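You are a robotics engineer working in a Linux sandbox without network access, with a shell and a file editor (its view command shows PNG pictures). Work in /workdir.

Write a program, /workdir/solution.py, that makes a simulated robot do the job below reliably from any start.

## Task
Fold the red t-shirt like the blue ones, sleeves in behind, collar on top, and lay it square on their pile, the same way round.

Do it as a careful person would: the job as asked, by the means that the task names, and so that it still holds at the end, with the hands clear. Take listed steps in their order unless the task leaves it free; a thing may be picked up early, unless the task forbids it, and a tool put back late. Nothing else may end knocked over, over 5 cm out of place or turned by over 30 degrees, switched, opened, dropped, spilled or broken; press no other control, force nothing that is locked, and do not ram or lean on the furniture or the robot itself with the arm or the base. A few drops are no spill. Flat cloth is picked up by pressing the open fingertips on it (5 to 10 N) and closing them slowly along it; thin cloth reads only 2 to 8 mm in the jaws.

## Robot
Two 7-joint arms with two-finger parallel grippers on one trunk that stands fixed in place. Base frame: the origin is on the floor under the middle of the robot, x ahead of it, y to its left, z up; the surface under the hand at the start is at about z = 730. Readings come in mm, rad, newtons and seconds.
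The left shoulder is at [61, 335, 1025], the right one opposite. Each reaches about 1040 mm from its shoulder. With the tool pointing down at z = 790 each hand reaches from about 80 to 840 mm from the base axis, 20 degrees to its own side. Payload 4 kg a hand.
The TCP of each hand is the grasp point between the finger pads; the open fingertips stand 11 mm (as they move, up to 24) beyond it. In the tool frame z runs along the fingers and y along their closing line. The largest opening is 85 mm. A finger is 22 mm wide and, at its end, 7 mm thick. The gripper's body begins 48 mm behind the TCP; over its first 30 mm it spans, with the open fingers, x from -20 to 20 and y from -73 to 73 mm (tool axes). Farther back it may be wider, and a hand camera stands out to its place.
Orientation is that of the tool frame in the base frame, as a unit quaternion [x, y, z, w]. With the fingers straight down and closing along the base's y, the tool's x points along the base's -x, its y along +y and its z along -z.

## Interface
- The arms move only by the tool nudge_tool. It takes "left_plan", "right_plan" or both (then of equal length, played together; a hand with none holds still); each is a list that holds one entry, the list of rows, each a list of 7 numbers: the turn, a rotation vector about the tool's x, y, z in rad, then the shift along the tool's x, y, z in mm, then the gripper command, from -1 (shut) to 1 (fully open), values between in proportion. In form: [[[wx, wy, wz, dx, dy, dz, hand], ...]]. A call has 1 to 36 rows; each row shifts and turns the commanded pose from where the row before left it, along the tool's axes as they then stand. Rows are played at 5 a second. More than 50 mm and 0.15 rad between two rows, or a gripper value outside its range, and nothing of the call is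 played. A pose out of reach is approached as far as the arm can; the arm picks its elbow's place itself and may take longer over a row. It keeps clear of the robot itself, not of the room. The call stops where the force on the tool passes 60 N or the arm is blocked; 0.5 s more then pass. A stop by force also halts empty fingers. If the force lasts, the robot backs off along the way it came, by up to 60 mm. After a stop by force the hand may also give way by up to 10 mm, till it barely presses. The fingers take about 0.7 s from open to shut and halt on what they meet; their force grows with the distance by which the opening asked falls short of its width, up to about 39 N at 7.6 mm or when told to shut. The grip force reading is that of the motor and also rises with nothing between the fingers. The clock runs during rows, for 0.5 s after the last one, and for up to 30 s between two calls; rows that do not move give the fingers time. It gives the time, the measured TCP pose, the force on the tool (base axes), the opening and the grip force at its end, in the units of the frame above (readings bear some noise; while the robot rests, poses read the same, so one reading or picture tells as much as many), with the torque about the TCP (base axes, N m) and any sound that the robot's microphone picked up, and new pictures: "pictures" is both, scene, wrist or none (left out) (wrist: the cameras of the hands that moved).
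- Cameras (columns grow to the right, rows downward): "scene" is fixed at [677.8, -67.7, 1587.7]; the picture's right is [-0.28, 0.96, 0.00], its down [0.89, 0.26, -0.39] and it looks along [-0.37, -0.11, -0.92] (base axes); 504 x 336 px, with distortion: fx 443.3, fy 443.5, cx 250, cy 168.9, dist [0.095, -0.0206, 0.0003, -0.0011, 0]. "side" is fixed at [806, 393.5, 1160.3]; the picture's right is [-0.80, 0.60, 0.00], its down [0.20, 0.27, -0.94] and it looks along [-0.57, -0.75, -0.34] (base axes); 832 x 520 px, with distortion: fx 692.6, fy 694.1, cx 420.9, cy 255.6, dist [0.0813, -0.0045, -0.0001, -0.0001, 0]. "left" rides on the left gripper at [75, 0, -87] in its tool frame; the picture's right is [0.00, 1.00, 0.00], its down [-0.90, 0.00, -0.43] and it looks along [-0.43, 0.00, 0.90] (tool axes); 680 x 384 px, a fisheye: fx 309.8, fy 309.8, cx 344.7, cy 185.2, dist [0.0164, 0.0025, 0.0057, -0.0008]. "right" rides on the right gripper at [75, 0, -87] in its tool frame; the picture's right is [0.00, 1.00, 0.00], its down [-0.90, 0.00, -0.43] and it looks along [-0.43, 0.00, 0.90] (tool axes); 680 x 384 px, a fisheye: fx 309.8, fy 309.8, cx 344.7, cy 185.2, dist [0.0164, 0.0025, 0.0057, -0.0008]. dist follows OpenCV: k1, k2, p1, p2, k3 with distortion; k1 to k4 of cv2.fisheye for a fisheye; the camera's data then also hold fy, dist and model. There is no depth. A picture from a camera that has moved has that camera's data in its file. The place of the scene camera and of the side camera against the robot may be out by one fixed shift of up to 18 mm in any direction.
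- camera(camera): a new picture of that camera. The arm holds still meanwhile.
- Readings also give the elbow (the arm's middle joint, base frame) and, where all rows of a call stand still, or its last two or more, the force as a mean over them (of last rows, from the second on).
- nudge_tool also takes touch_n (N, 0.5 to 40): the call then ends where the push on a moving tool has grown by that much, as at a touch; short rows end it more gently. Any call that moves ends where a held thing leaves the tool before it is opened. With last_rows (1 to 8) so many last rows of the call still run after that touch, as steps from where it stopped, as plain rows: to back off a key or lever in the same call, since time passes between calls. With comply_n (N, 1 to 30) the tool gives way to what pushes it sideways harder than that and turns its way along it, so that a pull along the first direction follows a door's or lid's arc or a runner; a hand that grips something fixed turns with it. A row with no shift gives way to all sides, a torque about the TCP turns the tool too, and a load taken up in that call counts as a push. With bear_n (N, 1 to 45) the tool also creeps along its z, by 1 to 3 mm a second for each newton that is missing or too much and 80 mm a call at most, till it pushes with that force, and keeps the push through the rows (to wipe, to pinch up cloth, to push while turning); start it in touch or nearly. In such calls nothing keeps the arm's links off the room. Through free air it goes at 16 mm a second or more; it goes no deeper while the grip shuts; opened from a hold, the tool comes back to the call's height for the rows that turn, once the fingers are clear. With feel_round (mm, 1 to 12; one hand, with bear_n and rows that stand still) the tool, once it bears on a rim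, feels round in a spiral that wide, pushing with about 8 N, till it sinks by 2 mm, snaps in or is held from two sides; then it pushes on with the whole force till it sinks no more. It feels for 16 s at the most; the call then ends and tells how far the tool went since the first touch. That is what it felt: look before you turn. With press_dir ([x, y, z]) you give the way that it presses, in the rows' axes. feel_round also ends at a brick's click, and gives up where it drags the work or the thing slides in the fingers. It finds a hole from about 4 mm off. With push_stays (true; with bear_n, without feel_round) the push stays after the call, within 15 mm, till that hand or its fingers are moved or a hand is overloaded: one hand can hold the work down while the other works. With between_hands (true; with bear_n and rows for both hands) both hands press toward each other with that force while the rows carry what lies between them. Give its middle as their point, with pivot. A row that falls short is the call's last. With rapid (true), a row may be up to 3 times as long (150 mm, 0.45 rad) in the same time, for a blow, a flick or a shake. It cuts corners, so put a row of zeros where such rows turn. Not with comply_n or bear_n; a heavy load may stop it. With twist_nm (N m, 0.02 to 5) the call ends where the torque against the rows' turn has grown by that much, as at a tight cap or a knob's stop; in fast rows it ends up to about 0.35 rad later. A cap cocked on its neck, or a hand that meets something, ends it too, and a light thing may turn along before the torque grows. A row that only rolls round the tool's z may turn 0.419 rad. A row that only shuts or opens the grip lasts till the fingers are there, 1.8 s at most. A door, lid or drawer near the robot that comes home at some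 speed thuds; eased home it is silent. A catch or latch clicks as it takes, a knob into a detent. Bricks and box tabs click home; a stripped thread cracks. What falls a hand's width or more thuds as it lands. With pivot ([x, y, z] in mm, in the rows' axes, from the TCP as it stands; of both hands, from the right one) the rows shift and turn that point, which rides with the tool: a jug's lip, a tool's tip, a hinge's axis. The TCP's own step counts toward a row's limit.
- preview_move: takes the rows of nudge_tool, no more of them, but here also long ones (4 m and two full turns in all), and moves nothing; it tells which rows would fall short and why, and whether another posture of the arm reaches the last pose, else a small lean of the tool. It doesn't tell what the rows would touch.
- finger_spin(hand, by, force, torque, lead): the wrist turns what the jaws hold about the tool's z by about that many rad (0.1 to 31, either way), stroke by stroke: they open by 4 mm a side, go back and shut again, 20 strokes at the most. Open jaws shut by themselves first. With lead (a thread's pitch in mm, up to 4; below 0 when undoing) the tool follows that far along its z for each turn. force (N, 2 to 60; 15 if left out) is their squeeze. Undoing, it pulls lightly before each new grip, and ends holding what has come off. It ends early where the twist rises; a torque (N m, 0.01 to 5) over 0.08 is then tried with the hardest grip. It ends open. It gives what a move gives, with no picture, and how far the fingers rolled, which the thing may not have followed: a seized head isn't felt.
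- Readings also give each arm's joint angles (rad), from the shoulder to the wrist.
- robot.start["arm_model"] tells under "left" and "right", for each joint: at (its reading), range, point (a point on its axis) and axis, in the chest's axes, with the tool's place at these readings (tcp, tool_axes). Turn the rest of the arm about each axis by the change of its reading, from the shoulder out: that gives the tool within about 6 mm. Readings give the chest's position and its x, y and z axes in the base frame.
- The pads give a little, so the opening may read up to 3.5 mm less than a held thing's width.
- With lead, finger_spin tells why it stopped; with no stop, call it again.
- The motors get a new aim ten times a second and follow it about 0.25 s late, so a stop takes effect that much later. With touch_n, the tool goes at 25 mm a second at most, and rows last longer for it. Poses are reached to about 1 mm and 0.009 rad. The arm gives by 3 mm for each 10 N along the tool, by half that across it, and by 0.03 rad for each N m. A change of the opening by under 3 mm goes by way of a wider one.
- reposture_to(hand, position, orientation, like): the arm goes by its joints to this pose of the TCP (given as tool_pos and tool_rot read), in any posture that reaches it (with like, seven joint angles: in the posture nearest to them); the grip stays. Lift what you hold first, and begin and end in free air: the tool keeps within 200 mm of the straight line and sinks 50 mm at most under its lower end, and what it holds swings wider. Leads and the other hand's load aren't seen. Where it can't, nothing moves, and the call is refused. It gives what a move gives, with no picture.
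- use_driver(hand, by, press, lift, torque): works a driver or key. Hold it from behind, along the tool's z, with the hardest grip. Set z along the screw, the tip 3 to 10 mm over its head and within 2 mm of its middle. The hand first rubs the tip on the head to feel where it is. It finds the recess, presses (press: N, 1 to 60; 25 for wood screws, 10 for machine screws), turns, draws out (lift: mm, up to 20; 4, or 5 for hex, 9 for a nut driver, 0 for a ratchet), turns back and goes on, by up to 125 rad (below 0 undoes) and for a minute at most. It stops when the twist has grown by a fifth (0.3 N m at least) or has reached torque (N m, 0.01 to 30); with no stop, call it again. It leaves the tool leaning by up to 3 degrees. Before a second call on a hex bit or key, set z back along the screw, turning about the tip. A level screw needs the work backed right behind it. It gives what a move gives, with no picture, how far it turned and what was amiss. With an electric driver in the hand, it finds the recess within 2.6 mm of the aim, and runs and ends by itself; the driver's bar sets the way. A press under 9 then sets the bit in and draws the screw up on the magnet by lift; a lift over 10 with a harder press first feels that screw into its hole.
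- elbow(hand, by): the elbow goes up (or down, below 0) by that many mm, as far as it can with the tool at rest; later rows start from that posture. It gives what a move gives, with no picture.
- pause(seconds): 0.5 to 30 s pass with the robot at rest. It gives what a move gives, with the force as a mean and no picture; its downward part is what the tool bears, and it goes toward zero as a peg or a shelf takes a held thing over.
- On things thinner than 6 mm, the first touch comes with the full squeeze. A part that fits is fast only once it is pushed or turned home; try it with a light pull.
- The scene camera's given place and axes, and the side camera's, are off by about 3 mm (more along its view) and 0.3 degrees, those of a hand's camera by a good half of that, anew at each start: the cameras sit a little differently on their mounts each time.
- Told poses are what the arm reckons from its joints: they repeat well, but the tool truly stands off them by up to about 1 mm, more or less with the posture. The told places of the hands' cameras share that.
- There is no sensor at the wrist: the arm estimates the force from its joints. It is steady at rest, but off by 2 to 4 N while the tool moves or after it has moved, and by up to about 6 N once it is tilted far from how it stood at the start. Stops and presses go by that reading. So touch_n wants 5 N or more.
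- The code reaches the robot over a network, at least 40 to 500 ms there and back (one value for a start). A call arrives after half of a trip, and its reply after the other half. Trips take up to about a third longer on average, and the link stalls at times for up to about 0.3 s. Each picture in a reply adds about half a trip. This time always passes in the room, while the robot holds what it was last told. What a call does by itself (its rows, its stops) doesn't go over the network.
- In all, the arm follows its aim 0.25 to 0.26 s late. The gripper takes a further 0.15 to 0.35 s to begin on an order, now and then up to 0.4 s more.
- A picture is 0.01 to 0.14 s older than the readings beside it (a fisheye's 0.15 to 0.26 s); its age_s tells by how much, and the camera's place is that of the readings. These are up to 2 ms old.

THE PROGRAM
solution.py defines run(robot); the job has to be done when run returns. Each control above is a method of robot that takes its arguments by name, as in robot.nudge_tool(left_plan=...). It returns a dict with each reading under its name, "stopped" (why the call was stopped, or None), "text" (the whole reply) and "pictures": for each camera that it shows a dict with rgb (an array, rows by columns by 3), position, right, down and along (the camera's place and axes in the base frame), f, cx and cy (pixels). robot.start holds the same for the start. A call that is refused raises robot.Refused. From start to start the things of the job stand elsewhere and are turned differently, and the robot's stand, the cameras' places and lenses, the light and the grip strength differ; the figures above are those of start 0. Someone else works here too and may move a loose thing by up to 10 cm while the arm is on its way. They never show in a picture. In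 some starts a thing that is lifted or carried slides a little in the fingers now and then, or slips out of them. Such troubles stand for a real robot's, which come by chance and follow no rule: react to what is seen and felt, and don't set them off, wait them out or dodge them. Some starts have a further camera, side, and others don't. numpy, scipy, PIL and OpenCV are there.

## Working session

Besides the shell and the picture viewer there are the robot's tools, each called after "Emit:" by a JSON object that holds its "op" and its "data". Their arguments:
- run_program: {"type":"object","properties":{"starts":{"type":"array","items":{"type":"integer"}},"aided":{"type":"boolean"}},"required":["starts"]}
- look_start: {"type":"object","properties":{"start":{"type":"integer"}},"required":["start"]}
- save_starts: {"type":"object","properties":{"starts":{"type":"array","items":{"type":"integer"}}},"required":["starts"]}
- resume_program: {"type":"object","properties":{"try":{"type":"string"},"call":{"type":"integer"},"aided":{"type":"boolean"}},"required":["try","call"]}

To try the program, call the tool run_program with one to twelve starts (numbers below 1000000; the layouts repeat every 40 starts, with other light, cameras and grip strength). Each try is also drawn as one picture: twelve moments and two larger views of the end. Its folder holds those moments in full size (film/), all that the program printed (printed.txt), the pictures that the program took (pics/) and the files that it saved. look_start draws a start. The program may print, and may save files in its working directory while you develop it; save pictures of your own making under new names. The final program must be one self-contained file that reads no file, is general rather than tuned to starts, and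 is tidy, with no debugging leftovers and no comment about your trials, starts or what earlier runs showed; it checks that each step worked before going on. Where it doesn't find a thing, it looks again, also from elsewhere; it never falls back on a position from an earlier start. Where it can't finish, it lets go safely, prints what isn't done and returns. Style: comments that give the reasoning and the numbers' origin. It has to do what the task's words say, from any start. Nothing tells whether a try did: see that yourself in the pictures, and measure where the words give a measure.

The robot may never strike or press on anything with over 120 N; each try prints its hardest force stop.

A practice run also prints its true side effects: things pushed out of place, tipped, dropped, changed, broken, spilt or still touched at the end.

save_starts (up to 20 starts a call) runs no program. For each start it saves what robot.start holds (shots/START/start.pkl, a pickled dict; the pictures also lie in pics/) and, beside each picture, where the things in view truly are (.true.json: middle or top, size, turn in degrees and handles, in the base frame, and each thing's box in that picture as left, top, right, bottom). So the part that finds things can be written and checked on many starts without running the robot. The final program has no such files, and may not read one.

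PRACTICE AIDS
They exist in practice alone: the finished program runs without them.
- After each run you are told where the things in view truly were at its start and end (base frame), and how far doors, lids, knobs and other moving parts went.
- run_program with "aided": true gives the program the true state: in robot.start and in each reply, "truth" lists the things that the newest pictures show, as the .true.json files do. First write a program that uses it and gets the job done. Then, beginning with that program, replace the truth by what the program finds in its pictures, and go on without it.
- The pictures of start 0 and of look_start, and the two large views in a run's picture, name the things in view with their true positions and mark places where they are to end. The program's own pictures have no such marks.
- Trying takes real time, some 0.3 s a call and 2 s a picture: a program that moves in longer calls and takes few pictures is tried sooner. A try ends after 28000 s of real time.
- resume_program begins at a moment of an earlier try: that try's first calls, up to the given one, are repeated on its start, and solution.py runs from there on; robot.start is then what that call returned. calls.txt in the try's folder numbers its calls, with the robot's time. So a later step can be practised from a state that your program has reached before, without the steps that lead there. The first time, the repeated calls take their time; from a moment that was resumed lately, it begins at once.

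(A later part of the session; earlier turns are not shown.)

View /workdir/tmp/a.png

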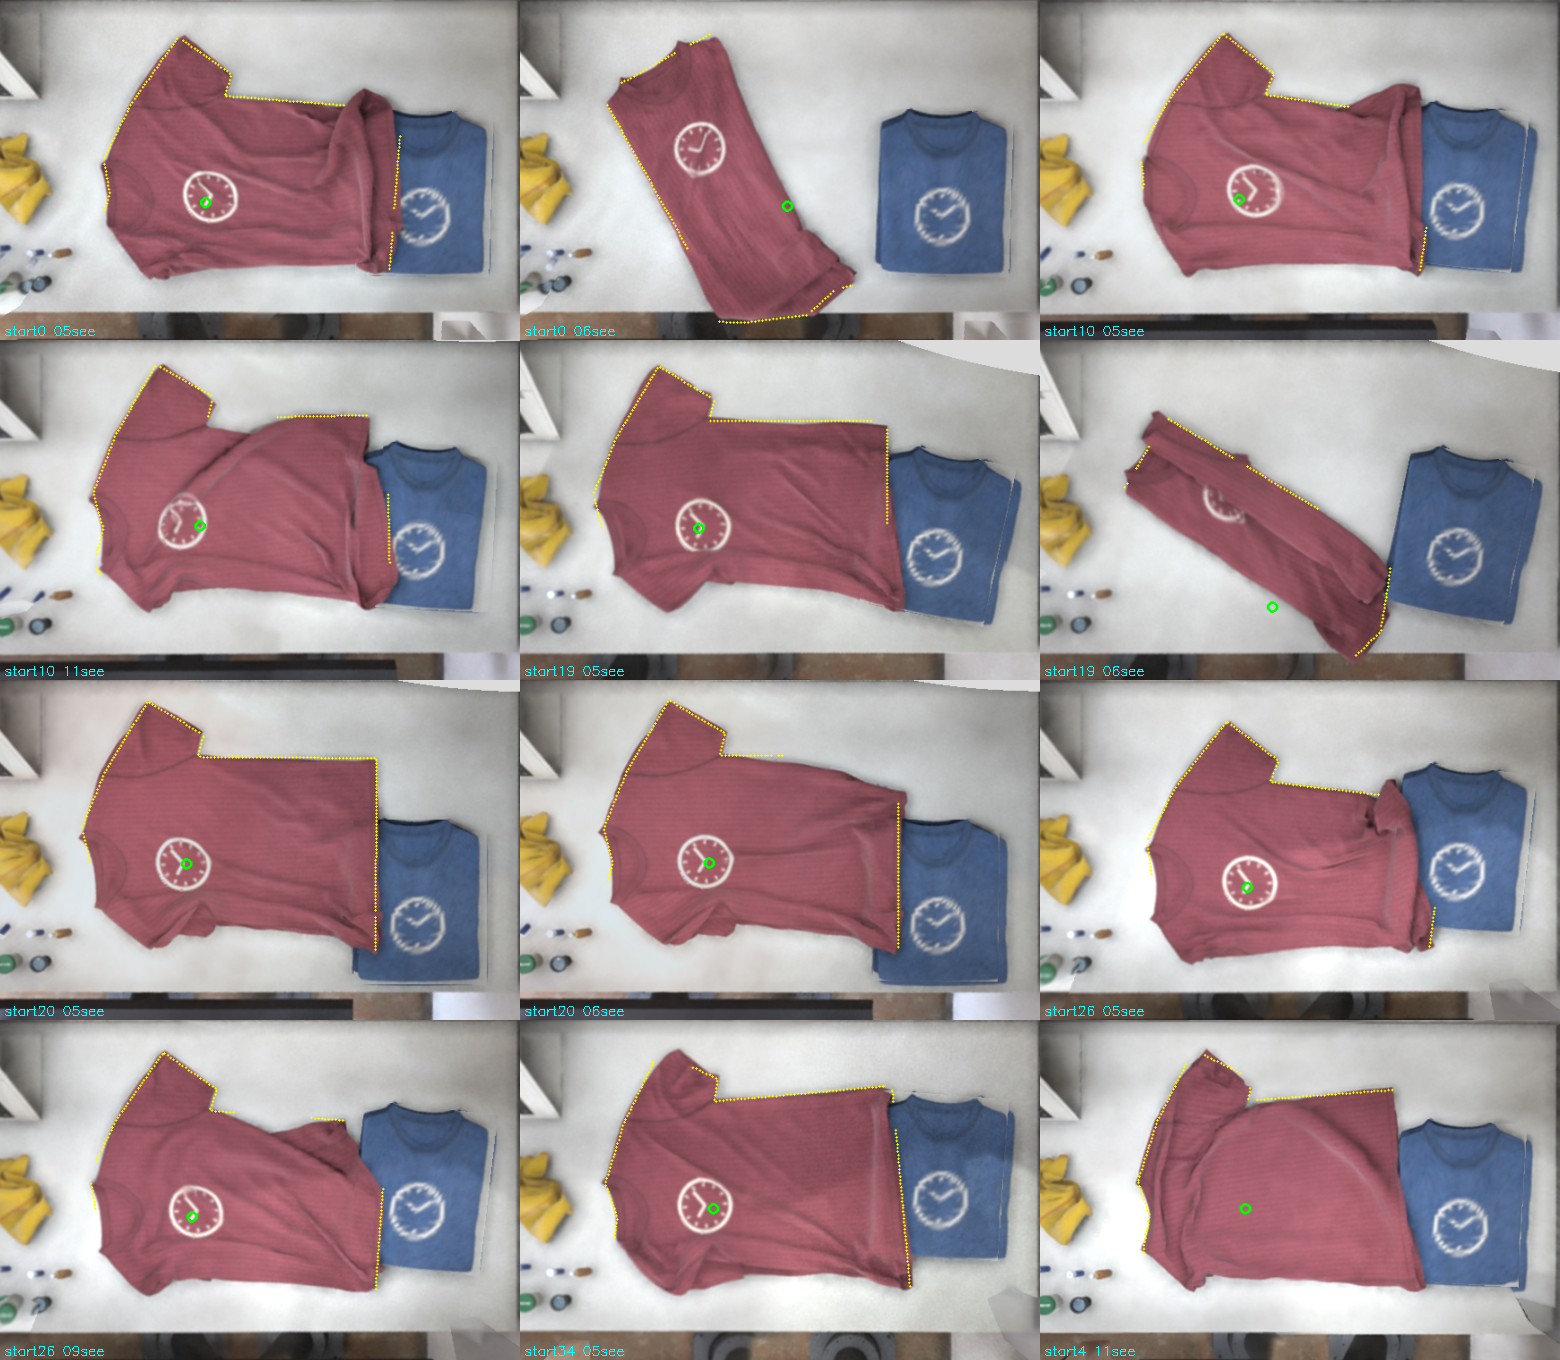

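```bash
cd /workdir && cat src/a_head.py src/b_arms.py
```

```text
"""Fold the red t-shirt like the blue ones and lay it on their pile.

Cloth never quite does as told, so the program is a loop: look at the bench, see how far the
shirt has come, and take the one step that fits.

    crumpled          -> open it out: hang it by its corners till one side lies flat
    one side flat     -> back up: turn it over;  print up: fold it lengthwise, sleeves behind
    a neat strip      -> fold it across and lay it on the pile
    a neat packet     -> draw it square onto the pile, or finish

Places and directions on the bench are complex numbers, x + iy of the base frame. Heights count
from the bench top. Lengths are in mm and angles in degrees.
"""
from collections import namedtuple

import cv2
import numpy as np
from scipy.spatial import cKDTree
from scipy.spatial.transform import Rotation
import time  #DEV
_log = open("log.txt", "w"); _t0 = time.time()  #DEV
def note(*a): print(*[np.round(v, 1) if isinstance(v, (float, complex, np.ndarray, np.floating)) else v for v in a], file=_log, flush=True)  #DEV


class Setback(Exception):
    """A step did not work. The hands let go, and the loop looks again."""


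def toward(degrees):
    return np.exp(1j * np.radians(degrees))


def angle(z):
    return np.degrees(np.angle(z))


def unit(z):
    return z / (np.abs(z) + 1e-9)


def xy(z):
    return np.stack([np.real(z), np.imag(z)], -1)


def nearest_turn(degrees, to):
    return to + (degrees - to + 180) % 360 - 180


# ---------------------------------------------------------------------------------------------
# The arms
# ---------------------------------------------------------------------------------------------
HANDS = ("left", "right")
BENCH_Z = 730.0
SHOULDER = {"left": 61 + 335j, "right": 61 - 335j}
SHOULDER_HEIGHT = 1025 - BENCH_Z
UPPER_ARM, FOREARM, WRIST_TO_TIP = 421.0, 314.0, 332.0      # from the robot's arm model
TIP = 22.0                                                  # nearly shut fingertips beyond the TCP
CAMERA = np.array([75.0, 0.0, -87.0 - TIP])                 # from the fingertips, in tool axes
OPEN, PINCH = 85.0, 35.0                                    # a 35 mm pinch raises a ridge that holds

# A pose is an array of five: the fingertips' place and height, the way the camera stands out
# from the hand (the fingers close across that), the way and angle by which the fingers lean out
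# of the vertical, and the opening.
AT, HEIGHT, ROLL, LEAN, GAP = range(5)


def pose(at, height, roll, lean=0j, gap=0.0):
    return np.array([at, height, roll, lean, gap], complex)


def outward(hand, at):
    return unit(at - SHOULDER[hand])


def plain(hand, at, height, gap=0.0):
    """The arm's easiest pose at a place: the camera on the side away from the shoulder."""
    return pose(at, height, angle(outward(hand, at)), gap=gap)


def tool_frame(p):
    """The TCP's position and the tool's axes at a pose."""
    tilt = Rotation.from_rotvec([p[LEAN].imag, -p[LEAN].real, 0], degrees=True)
    axes = (tilt * Rotation.from_euler("z", p[ROLL].real, degrees=True)).as_matrix() @ np.diag([1.0, -1, -1])
    return np.array([p[AT].real, p[AT].imag, BENCH_Z + p[HEIGHT].real]) - TIP * axes[:, 2], axes


def arm_shape(hand, at, height, lean):
    """Elbow and wrist (from the shoulder) and the fingers' direction, with the elbow straight up."""
    tilt = np.radians(np.abs(lean))
    fingers = np.concatenate([xy(np.sin(tilt) * unit(lean)), -np.cos(tilt)[..., None]], -1)
    wrist = np.append(xy(at - SHOULDER[hand]), height - SHOULDER_HEIGHT) - WRIST_TO_TIP * fingers
    far = np.linalg.norm(wrist, axis=-1, keepdims=True)
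    along = wrist / far
    up = [0, 0, 1] - along * along[..., 2:]
    part = (far ** 2 + UPPER_ARM ** 2 - FOREARM ** 2) / (2 * far)
    rise = np.sqrt(np.maximum(UPPER_ARM ** 2 - part ** 2, 0))
    return part * along + rise * up / np.linalg.norm(up, axis=-1, keepdims=True), wrist, fingers


def in_reach(hand, at, height, lean):
    """Keeps 20 mm short of the stretched arm, and some degrees short of the elbow's and wrist's stops."""
    elbow, wrist, fingers = arm_shape(hand, at, height, np.asarray(lean))
    far = np.linalg.norm(wrist, axis=-1)
    bend = np.sum((wrist - elbow) * fingers, axis=-1) / FOREARM
    return (far > 270) & (far < UPPER_ARM + FOREARM - 20) & (bend > np.cos(np.radians(105)))


def lean_needed(hand, at, height, sideways=0.0):
    """The least outward lean with which the hand gets to a place; infinite if none will do."""
    leans = np.arange(-30.0, 125.0, 2.0)
    fine = in_reach(hand, at, height, (leans + 1j * sideways) * outward(hand, at))
    return leans[fine][0] if fine.any() else np.inf


def eye(hand, at, distance):
    """A pose whose camera looks at a place from as steeply above as the arm can manage."""
    out = outward(hand, at)
    for lean in range(13, 80, 3):
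        # The place is put 12 degrees above the picture's middle: the fingers hide the lower part.
        sight = tool_frame(pose(0, 0, 0, (lean - 13) * out))[1][:, 2]
        tips = -distance * sight - tool_frame(pose(0, 0, angle(out), lean * out))[1] @ CAMERA
        p = pose(at + complex(*tips[:2]), tips[2], angle(out), lean * out, OPEN)
        if in_reach(hand, p[AT], tips[2], p[LEAN]):
            break
    return p


class Arms:
    """Moves the hands through poses, and raises Setback if they don't get there."""

    def __init__(self, robot):
        self.robot, self.reading = robot, robot.start
        self.gap = {h: OPEN if self.opening(h) > 20 else 0.0 for h in HANDS}

    def opening(self, hand):
        return self.reading[hand + "_opening"]

    def holds(self, hand):
        """Cloth reads 2 to 8 mm in the jaws, and empty jaws read 0."""
        return self.gap[hand] == 0 and self.opening(hand) > 0.8

    def frame(self, hand):
        return (np.array(self.reading[hand + "_tool_pos"], float),
                Rotation.from_quat(self.reading[hand + "_tool_rot"]).as_matrix())

    def pose(self, hand, up=0.0, gap=None):
        """The hand's present pose, or that pose raised or with another opening."""
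        tcp, axes = self.frame(hand)
        tips = tcp + TIP * axes[:, 2]
        at = complex(*tips[:2])
        lean = np.degrees(np.arccos(np.clip(-axes[2, 2], -1, 1))) * unit(complex(*axes[:2, 2]))
        side = tool_frame(pose(0, 0, 0, lean))[1].T @ axes[:, 0]
        roll = nearest_turn(-angle(complex(*side[:2])), angle(outward(hand, at)))
        return pose(at, tips[2] - BENCH_Z + up, roll, lean, self.gap[hand] if gap is None else gap)

    def call(self, control, **arguments):
        try:
            self.reading = getattr(self.robot, control)(**arguments)
        except self.robot.Refused as why:
            raise Setback(f"{control} was refused: {why}")
        self.info(control)  #DEV
        if self.reading["stopped"]:
            raise Setback(f"a move was stopped: {self.reading['stopped']}")
    def info(self, tag):  #DEV
        r = self.reading; self.n = getattr(self, "n", 0) + 1  #DEV
        note(f"  #{self.n} {tag[:5]} t={r['time']} real={time.time()-_t0:.0f}", *[f"{h[0].upper()}({p[AT].real:.0f},{p[AT].imag:.0f},{p[HEIGHT].real:.0f}) r{p[ROLL].real:.0f} l{abs(p[LEAN]):.0f} o{r[h+'_opening']} F{np.linalg.norm(r[h+'_ft_force']):.0f} sw{self.swing(h):.0f}" for h in HANDS for p in [self.pose(h)]])  #DEV
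        for l in r["text"].split("\n"):  #DEV
            if not l.split(":")[0].strip().endswith(("time", "_pos", "_rot", "_force", "_torque", "_opening", " angles", "_elbow", "tool's z of", "chest position", "mean force", "chest axes", "taken")): note("     >", l[:240])  #DEV
        for t in r.get("truth") or []:  #DEV
            if "red t" in t["name"] and r.get("pictures"): note("     truth", np.array(t["own_corners"] + [t["neck"]], int).tolist(), t["lies_open"], t["top_z"])  #DEV

    def move(self, *legs, step=45.0, settle=0, **options):
        """Go through legs, each a pose by hand, in rows of `step` mm, then stand for `settle` rows."""
        hands = [h for h in HANDS if any(h in leg for leg in legs)]
        path = [np.array([self.pose(h) for h in hands])]
        for leg in legs:
            goal = np.array([leg.get(h, p) for h, p in zip(hands, path[-1])])
            change = np.abs(goal - path[-1])
            rows = max(1, np.hypot(change[:, AT], change[:, HEIGHT]).max() / leg.get("step", step),
                       change[:, ROLL].max() / 7)
            path += list(np.linspace(path[-1], goal, int(np.ceil(rows)) + 1)[1:])
        path = np.array(path)
        for i, hand in enumerate(hands):
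            self.lean_to_reach(hand, path[:, i])
        # A row may shift 50 mm and turn 8.6 degrees; longer ones are split.
        fine = []
        for a, b in zip(path, path[1:]):
            change = np.abs(b - a)
            rows = max(1, np.hypot(change[:, AT], change[:, HEIGHT]).max() / 46,
                       np.hypot(change[:, ROLL] + change[:, LEAN] * np.abs(a[:, LEAN]) / 200, change[:, LEAN]).max() / 8.2)
            fine += list(np.linspace(a, b, int(np.ceil(rows)) + 1)[1:])
        self.play(hands, fine + fine[-1:] * settle, **options)

    @staticmethod
    def lean_to_reach(hand, track):
        """Lean a track's poses outward where the arm needs it, beginning early: 4 degrees a row."""
        out = outward(hand, track[:, AT])
        lean = track[:, LEAN] / out
        need = np.array([lean_needed(hand, p[AT], p[HEIGHT].real, own.imag) for p, own in zip(track, lean)])
        need[0] = min(need[0], lean[0].real)
        if np.isinf(need).any():
            raise Setback(f"the {hand} hand cannot reach that far")
        row = np.arange(len(need))
        need = np.max(need - 4 * np.abs(row[:, None] - row), axis=1)
        track[1:, LEAN] += (np.maximum(need - lean.real, 0) * out)[1:]

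    def play(self, hands, path, pictures=None, **options):
        """Play one pose by hand and row, 36 rows a call."""
        for first in range(0, len(path), 36):
            part, plans = np.array(path[first:first + 36]), {}
            for i, hand in enumerate(hands):
                (tcp, axes), rows = self.frame(hand), []
                for p in part[:, i]:
                    to, to_axes = tool_frame(p)
                    turn = Rotation.from_matrix(axes.T @ to_axes).as_rotvec()
                    turn *= min(1, 0.149 / (np.linalg.norm(turn) + 1e-9))
                    grip = np.clip(2 * p[GAP].real / OPEN - 1, -1, 1)
                    rows.append([float(v) for v in (*turn, *axes.T @ (to - tcp), grip)])
                    tcp, axes = to, axes @ Rotation.from_rotvec(turn).as_matrix()
                plans[hand + "_plan"] = [rows]
                self.gap[hand] = part[-1, i, GAP].real
            if pictures and first + 36 >= len(path):
                plans["pictures"] = pictures
            self.call("nudge_tool", **plans, **options)
            # A row that falls short ends the call without a stop, so compare the poses.
            for hand, p in zip(hands, part[-1]):
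                if "bear_n" not in options and np.linalg.norm(self.frame(hand)[0] - tool_frame(p)[0]) > 12:
                    raise Setback(f"the {hand} hand did not get to its place")

    def swing(self, hand):
        """By how many mm the elbow stands off its place straight up."""
        p = self.pose(hand)
        upright = arm_shape(hand, p[AT], p[HEIGHT].real, np.asarray(p[LEAN]))[0]
        shoulder = np.append(xy(SHOULDER[hand]), BENCH_Z + SHOULDER_HEIGHT)
        return np.linalg.norm(self.reading[hand + "_elbow"] - shoulder - upright)

    def stand_upright(self, hand, p):
        """Go to a pose by the joints, elbow straight up: so it is clear of the wall and the other arm."""
        elbow, wrist, fingers = arm_shape(hand, p[AT], p[HEIGHT].real, np.asarray(p[LEAN]))
        upper, fore = elbow / UPPER_ARM, (wrist - elbow) / FOREARM
        base = np.arctan2(wrist[1], wrist[0]) * (-1 if hand == "left" else 1)
        bends = np.arccos(np.clip([upper[2], upper @ fore, fore @ fingers], -1, 1))
        tcp, axes = tool_frame(p)
        self.call("reposture_to", hand=hand, position=tcp.tolist(),
                  orientation=Rotation.from_matrix(axes).as_quat().tolist(),
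                  like=[float(v) for v in (base, bends[0], 0, bends[1], 0, bends[2], 0)])

    def look(self, poses):
        """Pictures from the hands' cameras at these poses, taken at rest."""
        self.move(poses, settle=2, pictures="wrist")
        return [self.reading["pictures"][h] for h in poses]

    def pinch(self, spots, others=None):
        """Pinch up the cloth at a pose by hand: press the open fingertips on it and shut them slowly."""
        hands = [h for h in HANDS if h in spots]

        def over(height):
            return {h: p + pose(0, height, 0, gap=PINCH) for h, p in spots.items()}
        self.move({**(others or {}), **over(130)}, over(12), settle=1)
        path = []
        for row, gap in enumerate([PINCH] * 3 + list(np.linspace(PINCH, 0, 7)[1:]) + [0, 0]):
            # Rows that only shut the grip would hurry it; a wiggle of under a millimetre keeps them slow.
            wiggle = 0.7 * (-1) ** row * (row > 2)
            path.append([p + pose(wiggle * toward(p[ROLL].real), 0, 0) for p in (self.pose(h, gap=gap) for h in hands)])
        self.play(hands, path, bear_n=8)
        self.check_hold(*hands)

    def check_hold(self, *hands):
        for hand in hands:
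            if not self.holds(hand):
                raise Setback(f"the {hand} hand holds no cloth")

    def release(self, *hands):
        """Open no wider than the pinch, lest the fingers push the cloth, and rise clear of it."""
        self.move({h: self.pose(h, gap=PINCH - 3) for h in hands}, {h: self.pose(h, 130, PINCH - 3) for h in hands})
```

```bash
cd /workdir && cat src/c_see.py src/d_shirt.py
```

```text
# ---------------------------------------------------------------------------------------------
# Seeing
# ---------------------------------------------------------------------------------------------
CELL = 2.0          # mm a pixel of the view from above: about what a hand camera resolves from 550 mm

# The right half of the open gripper in its own camera's picture: columns from the middle, rows.
OWN_FINGER = np.array([(103, 226), (130, 226), (172, 280), (195, 297), (243, 293), (258, 315), (292, 384),
                       (0, 384), (0, 364), (64, 364), (100, 380), (124, 342), (96, 272)])


def disc(radius):
    size = 2 * int(radius / CELL) + 1
    return cv2.getStructuringElement(cv2.MORPH_ELLIPSE, (size, size))


def seen_from(picture, places, heights):
    """A fisheye picture's colours at these places, as parts of the bench's white, and their weights."""
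    colour = np.log(cv2.GaussianBlur(picture["rgb"].astype(np.float32), (0, 0), 0.6) + 4)
    white = (colour[..., 1] > np.percentile(colour[..., 1], 80)) & (np.abs(colour[..., 0] - colour[..., 1]) < 0.25)
    colour = np.exp(colour - np.median(colour[white], axis=0)).astype(np.float32)

    ray = np.dstack([places.real, places.imag, BENCH_Z + heights]) - picture["position"]
    across = ray @ picture["right"] + 1j * (ray @ picture["down"])
    off_axis = np.arctan2(np.abs(across), ray @ picture["along"])
    pixel = unit(across) * off_axis * np.polyval([*picture["dist"][::-1], 1], off_axis ** 2)
    pixel[off_axis > 1.1] = -9
    column = (picture["cx"] + picture["f"] * pixel.real).astype(np.float32)
    row = (picture["cy"] + picture["fy"] * pixel.imag).astype(np.float32)

    free = np.ones(colour.shape[:2], np.uint8)
    for side in (1, -1):
        cv2.fillPoly(free, [np.int32(OWN_FINGER * [side, 1] + [picture["cx"], 0])], 0)
    free = cv2.distanceTransform(np.pad(free, 1), cv2.DIST_L2, 3)[1:-1, 1:-1]
    # Steep and near views count most: there a fold's height shifts it least.
    far = np.linalg.norm(ray, axis=-1)
    weight = np.clip(cv2.remap(free, column, row, cv2.INTER_LINEAR) / 12 - 0.15, 0, 1) ** 2
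    return cv2.remap(colour, column, row, cv2.INTER_LINEAR), weight * (ray[..., 2] / far) ** 16 * (400 / far) ** 4


def largest_patch(mask):
    """A mask's largest piece, with its holes (the print) filled."""
    mask = cv2.morphologyEx(mask.astype(np.uint8), cv2.MORPH_OPEN, disc(2))
    mask = cv2.morphologyEx(mask, cv2.MORPH_CLOSE, disc(4))
    outlines = cv2.findContours(mask, cv2.RETR_EXTERNAL, cv2.CHAIN_APPROX_NONE)[0]
    patch = np.zeros_like(mask)
    if outlines:
        cv2.drawContours(patch, [max(outlines, key=cv2.contourArea)], 0, 1, cv2.FILLED)
    return patch > 0


class Box(namedtuple("Box", "middle way length width")):
    """A rectangle on the bench; `way` points along its length, to the collar where it has one."""

    @classmethod
    def around(cls, points):
        middle, (a, b), turn = cv2.minAreaRect(xy(points).astype(np.float32))
        return cls(complex(*middle), toward(turn if a > b else turn + 90), max(a, b), min(a, b))

    def local(self, at):
        return (at - self.middle) / self.way

    def outside(self, at):
        """How far places lie outside the rectangle; below 0 within it."""
        own = self.local(at)
        return np.maximum(np.abs(own.real) - self.length / 2, np.abs(own.imag) - self.width / 2)

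    def corners(self):
        return self.middle + self.way * np.array([a * self.length + b * self.width
                                                  for a in (0.5, -0.5) for b in (0.5j, -0.5j)])


class View:
    """The bench between two corners as from straight above, pieced together from pictures."""

    def __init__(self, pictures, low, high, surface=lambda at: np.zeros(at.shape)):
        self.places = np.arange(high.real, low.real, -CELL)[:, None] + 1j * np.arange(high.imag, low.imag, -CELL)
        heights = surface(self.places) + 3
        colours, weights = map(np.array, zip(*(seen_from(p, self.places, heights) for p in pictures)))
        self.seen = weights.sum(0) > 0
        colour = (colours * weights[..., None]).sum(0) / (weights.sum(0)[..., None] + 1e-30)
        colour[~self.seen] = 1
        self.colour = colour  #DEV
        self.bright = colour[..., 1].astype(np.float32)
        # Log ratios to green don't change in a shadow. The red cloth reads about 0.55 and 0.15,
        # the blue -0.25 and 0.3; the bounds lie halfway to the bench's white.
        reddish, bluish = np.log(colour[..., 0] / colour[..., 1]), np.log(colour[..., 2] / colour[..., 1])
        self.tint = np.hypot(reddish, bluish)
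        self.red = largest_patch((reddish > 0.27) & (bluish > -0.03))
        self.blue = largest_patch((reddish < -0.05) & (bluish - reddish > 0.27))

    def dark_lines(self):
        """How much darker than their surroundings narrow things are, from 0 to 1."""
        return 1 - self.bright / cv2.morphologyEx(self.bright, cv2.MORPH_CLOSE, np.ones((21, 21)))

    def rim(self):
        """The red cloth's outline, and its outward normals."""
        outline = max(cv2.findContours(self.red.astype(np.uint8), cv2.RETR_EXTERNAL, cv2.CHAIN_APPROX_NONE)[0], key=len)
        points = self.places[outline[:, 0, 1], outline[:, 0, 0]]
        points = sum(np.roll(points, k) for k in range(-2, 3)) / 5
        if np.sum((points.conjugate() * np.roll(points, -1)).imag) < 0:
            points = points[::-1]
        return points, -1j * unit(np.roll(points, -5) - np.roll(points, 5))

    def print_on(self, cloth, near=None):
        """The middle of the shirts' round white print on this cloth, and what part of its ring shows."""
        inner = cv2.erode(cloth.astype(np.uint8), disc(6)) > 0
        if not inner.any():
            return 0j, 0.0
        pale = inner & (self.bright > 1.25 * np.median(self.bright[inner])) & (self.tint < 0.6 * np.median(self.tint[inner]))
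        ring = np.abs(np.hypot(*np.mgrid[-32:33, -32:33]) * CELL - PRINT_RADIUS) < 4
        shows = cv2.filter2D(cv2.dilate(pale.astype(np.float32), disc(2)), -1, ring / ring.sum(), borderType=cv2.BORDER_CONSTANT)
        if near is not None:
            shows *= np.abs(self.places - near) < 35
        best = shows > 0.9 * shows.max()
        return (self.places[best].mean(), shows.max()) if best.any() else (0j, 0.0)
    def keep(self, name, marks=(), dots=()):  #DEV
        im = np.clip(self.colour[..., ::-1] * 220, 0, 255).astype(np.uint8); hi = self.places[0, 0]  #DEV
        px = lambda z: (int((hi.imag - z.imag) / CELL), int((hi.real - z.real) / CELL))  #DEV
        for z in dots: cv2.circle(im, px(z), 1, (0, 255, 255), -1)  #DEV
        for z in marks: cv2.circle(im, px(z), 5, (0, 255, 0), 2)  #DEV
        View.count = getattr(View, "count", 0) + 1  #DEV
        cv2.imwrite(f"top_{View.count:02d}{name}_{int(hi.real)}_{int(hi.imag)}.png", im)  #DEV


class Bench:
    """The room there is to work in: the bench's edge, two walls, the pile, and others' things."""

    def __init__(self, arms):
        self.arms = arms
        for hand in HANDS:
            arms.stand_upright(hand, eye(hand, 400 + 1j * SHOULDER[hand].imag, 590))
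        # Rows of pictures across all that the arms can reach; more rows if the first don't show both piles.
        pictures = []
        for row, x in enumerate((400, 790, 600, 250)):
            pictures += arms.look({h: eye(h, x + 1j * SHOULDER[h].imag, 590) for h in HANDS})
            view = View(pictures, 100 - 1150j, 1120 + 800j)
            if row > 0 and min(view.red.sum(), view.blue.sum()) * CELL ** 2 > 150 ** 2:
                break
        else:
            raise Setback("the red shirt and the pile of blue ones were not both found")
        self.pile = Box.around(view.places[view.blue])
        self.pile_top = 30.0        # a first guess: two folded shirts
        self.find_pile_top(pictures)
        self.find_edges(view)
        # Until a closer look, all is taken as free between the pile and a good shirt's length from it.
        self.left = self.pile.corners().imag.max() + 620
        self.survey(anew=True)
        view.keep("wide", [self.near + 1j * self.right, self.back + 1j * self.left, *self.pile.corners()])  #DEV

    def find_edges(self, view):
        """The bench stands square to the robot. Floor shows before it, and a dark seam at each wall."""
        x, y = view.places[:, 0].real, view.places[0].imag
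        pile = self.pile.corners()
        beside_pile = np.abs(y - pile.imag.max() - 330) < 220
        bench = (view.seen & (view.tint < 0.15) & (view.bright > 0.5)) | view.red
        self.near = x[(bench[:, beside_pile].mean(axis=1) < 0.5) & (x < self.pile.middle.real)].max(initial=x.min())
        dark = view.dark_lines()
        self.back = x[np.argmax(np.median(dark[:, beside_pile], axis=1) * (x > pile.real.max()))]
        on_bench = (x > self.near) & (x < self.back)
        self.right = y[np.argmax(np.percentile(dark[on_bench], 30, axis=0) * (y < self.pile.middle.imag))]

    def find_pile_top(self, pictures):
        """The lines of sight to the pile's print meet at the height of its top."""
        seen = []
        for picture in pictures:
            view = View([picture], self.pile.middle - 220 - 220j, self.pile.middle + 220 + 220j, self.surface)
            at, shows = view.print_on(view.blue)
            if shows > 0.7:
                x, y, z = picture["position"]
                seen.append((at, (complex(x, y) - at) / (z - BENCH_Z - self.pile_top)))
        if len(seen) > 1:
            at, slope = (np.array(seen) - np.mean(seen, axis=0)).T
            self.pile_top -= np.sum(at * slope.conj()).real / (np.sum(np.abs(slope) ** 2) + 0.01)

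    def surface(self, at, margin=0.0):
        """The height of what lies under the red shirt at these places."""
        return np.where(self.pile.outside(at) < margin, self.pile_top, 0.0)

    def view(self, pictures):
        return View(pictures, complex(self.near - 60, self.right), complex(self.back, self.left + 160), self.surface)

    def survey(self, anew=False):
        """Look at the whole place of work, and note where the pile and others' things are by now."""
        edge = self.pile.corners().imag.max()
        pictures = []
        for x in (self.near + 170, self.near + 510):
            eyes = {"left": eye("left", complex(x, edge + 440), 520), "right": eye("right", complex(x, edge - 10), 520)}
            pictures += self.arms.look(eyes)
            for hand in HANDS:
                if self.arms.swing(hand) > 50:
                    self.arms.stand_upright(hand, eyes[hand])
        view = self.view(pictures)
        self.find_pile(view, anew)
        self.find_things(view)
        return view

    def find_pile(self, view, anew=False):
        """Measure the pile again, unless too much of it is covered."""
        if view.blue.any():
            box = Box.around(view.places[view.blue])
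            middle, shows = view.print_on(view.blue)
            whole = abs(box.length - self.pile.length) < 20 and abs(box.width - self.pile.width) < 20
            if anew or (whole and shows > 0.6):
                # The print lies below the middle of a folded shirt, away from the collar.
                self.pile = box._replace(way=-box.way * np.sign(box.local(middle).real))
            note("pile", box.middle, angle(self.pile.way), box.length, box.width, "print", middle, shows, "top", self.pile_top)  #DEV

    def find_things(self, view):
        """Whatever is tinted or dark on the bench, and is no shirt, must not be brushed."""
        at = view.places
        shirts = cv2.dilate(view.red.astype(np.uint8), disc(50)) > 0
        things = ((view.tint > 0.17) | (view.dark_lines() > 0.25)) & ~shirts & (at.imag > self.pile.corners().imag.max() + 60)
        things &= (at.real > self.near + 20) & (at.real < self.back - 40)
        things = cv2.morphologyEx(things.astype(np.uint8), cv2.MORPH_OPEN, disc(2)) > 0
        # What the red shirt's margin now hides is kept from the look before.
        earlier = getattr(self, "things", np.zeros(0, complex))
        if shirts.any() and earlier.size:
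            earlier = earlier[cKDTree(xy(at[shirts][::7])).query(xy(earlier))[0] < 8]
        self.things = np.append(at[things], earlier)
        self.left = self.things.imag.min(initial=self.pile.corners().imag.max() + 700)
        note("bench near", self.near, "back", self.back, "right", self.right, "left", self.left)  #DEV


# ---------------------------------------------------------------------------------------------
# The shirt
# ---------------------------------------------------------------------------------------------
# Half of its outline, measured on the shirt lying flat, in its own frame: the real part runs up
# to the top of the shoulders, the imaginary part out from the middle line. Each name is that of
# the edge which begins at the point.
OUTLINE = [("hem", -655 + 0j), ("side", -655 + 240j), ("armpit", -258 + 240j), ("cuff", -270 + 289j),
           ("sleeve", -145 + 363j), ("shoulder", -52 + 207j), ("neck", 78j), (None, -20 + 0j)]
LENGTH, HEM_CORNER, SHOULDER_END = 655.0, -655 + 240j, -52 + 207j
PRINT, PRINT_RADIUS = -235.0, 56.0      # the round print, which only the front has


def outline_samples():
    """Points 8 mm apart round the whole outline, their outward normals, and their edges' names."""
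    points, normals, names = [], [], []
    for (name, a), (_, b) in zip(OUTLINE, OUTLINE[1:]):
        count = round(abs(b - a) / 8)
        points += [a + (b - a) * (k + 0.5) / count for k in range(count)]
        normals += [1j * unit(b - a)] * count
        names += [name] * count
    return np.append(points, np.conj(points)), np.append(normals, np.conj(normals)), np.array(names * 2)


POINTS, NORMALS, EDGES = outline_samples()


class Match(namedtuple("Match", "origin way found")):
    """The flat shirt's outline laid over a view; `found` tells which of its points the cloth's rim meets."""

    def at(self, own, side=1):
        """The place of a point of the shirt, on its side to the left (1) or right (-1) of `way`."""
        return self.origin + self.way * (own if side > 0 else np.conj(own))

    def shows(self, side, *edges, near=None):
        """The part of these edges, or of the outline within 110 mm of a point, that lies flat."""
        own = POINTS if side > 0 else POINTS.conj()
        chosen = np.isin(EDGES, edges) if near is None else np.abs(own - near) < 110
        return self.found[chosen & (own.imag > 0)].mean()

    def shoulder_hold(self, side):
        """The own point, as near the shoulder's end as the edge lies flat, to take this side up by; or None."""
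        own = POINTS if side > 0 else POINTS.conj()
        edge = np.flatnonzero(np.isin(EDGES, ("sleeve", "shoulder")) & (own.imag > 0))
        flat = edge[np.convolve(self.found[edge], np.ones(7), "same") > 5.5]
        if not flat.size:
            return None
        best = flat[np.argmin(np.abs(own[flat] - SHOULDER_END))] % (len(POINTS) // 2)
        return POINTS[best] - 20 * NORMALS[best]


def match_outline(view):
    """The flat outline's best fit to the cloth's rim, of which any part may be crumpled or hidden."""
    rim, normals = view.rim()
    # Each pair of a rim point and an outline point votes for a turn and a place of the shirt's middle.
    way = normals[::4, None] / NORMALS
    middle = rim[::4, None] - way * (POINTS + LENGTH / 2)
    votes = np.stack([angle(way) / 6, middle.real / 24, middle.imag / 24], -1).reshape(-1, 3).round()
    guesses, counts = np.unique(votes, axis=0, return_counts=True)
    tree = cKDTree(np.c_[xy(rim), 25 * xy(normals)])
    matches = []
    for turn, x, y in guesses[np.argsort(-counts)[:60]]:
        way = toward(6 * turn)
        origin = 24 * complex(x, y) + way * LENGTH / 2
        # Draw the outline onto the rim by least squares, heeding ever nearer points only.
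        for within in (40, 30, 22, 16, 16, 13, 13):
            points, facing = origin + way * POINTS, way * NORMALS
            distance, nearest = tree.query(np.c_[xy(points), 25 * xy(facing)])
            found = distance < within
            if found.sum() < 8:
                break
            points, facing = points[found], facing[found]
            centre = points.mean()
            effect = np.c_[xy(facing), ((points - centre).conj() * facing).imag / 200]
            error = ((rim[nearest[found]] - points) * facing.conj()).real
            dx, dy, arc = np.linalg.solve(effect.T @ effect + 0.3 * np.eye(3), effect.T @ error)
            turn = np.exp(1j * arc / 200)
            origin, way = centre + (origin - centre) * turn + complex(dx, dy), way * turn
        matches.append(Match(origin, way, found))
    return max(matches, key=lambda match: match.found.sum())


def tips_of(view):
    """Places to pinch just inside the rim's tips: the sharpest first, and of two alike the nearer."""
    rim, _ = view.rim()
    cloth = view.places[view.red]
    # A square corner covers a quarter of a circle round its tip, a straight edge a half.
    cover = cKDTree(xy(cloth)).query_ball_point(xy(rim), 40, return_length=True) * CELL ** 2 / (np.pi * 40 ** 2)
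    tips = []
    for point in rim[np.argsort(cover + 0.0003 * rim.real)]:
        if all(abs(point - other) > 70 for other in tips):
            tips.append(point)
    return [inside(cloth, tip) for tip in tips[:5]]


def inside(cloth, tip):
    """A place so far within a tip of the cloth that both open fingers come down on it."""
    return tip + 24 * unit(cloth[np.abs(cloth - tip) < 60].mean() - tip)
```

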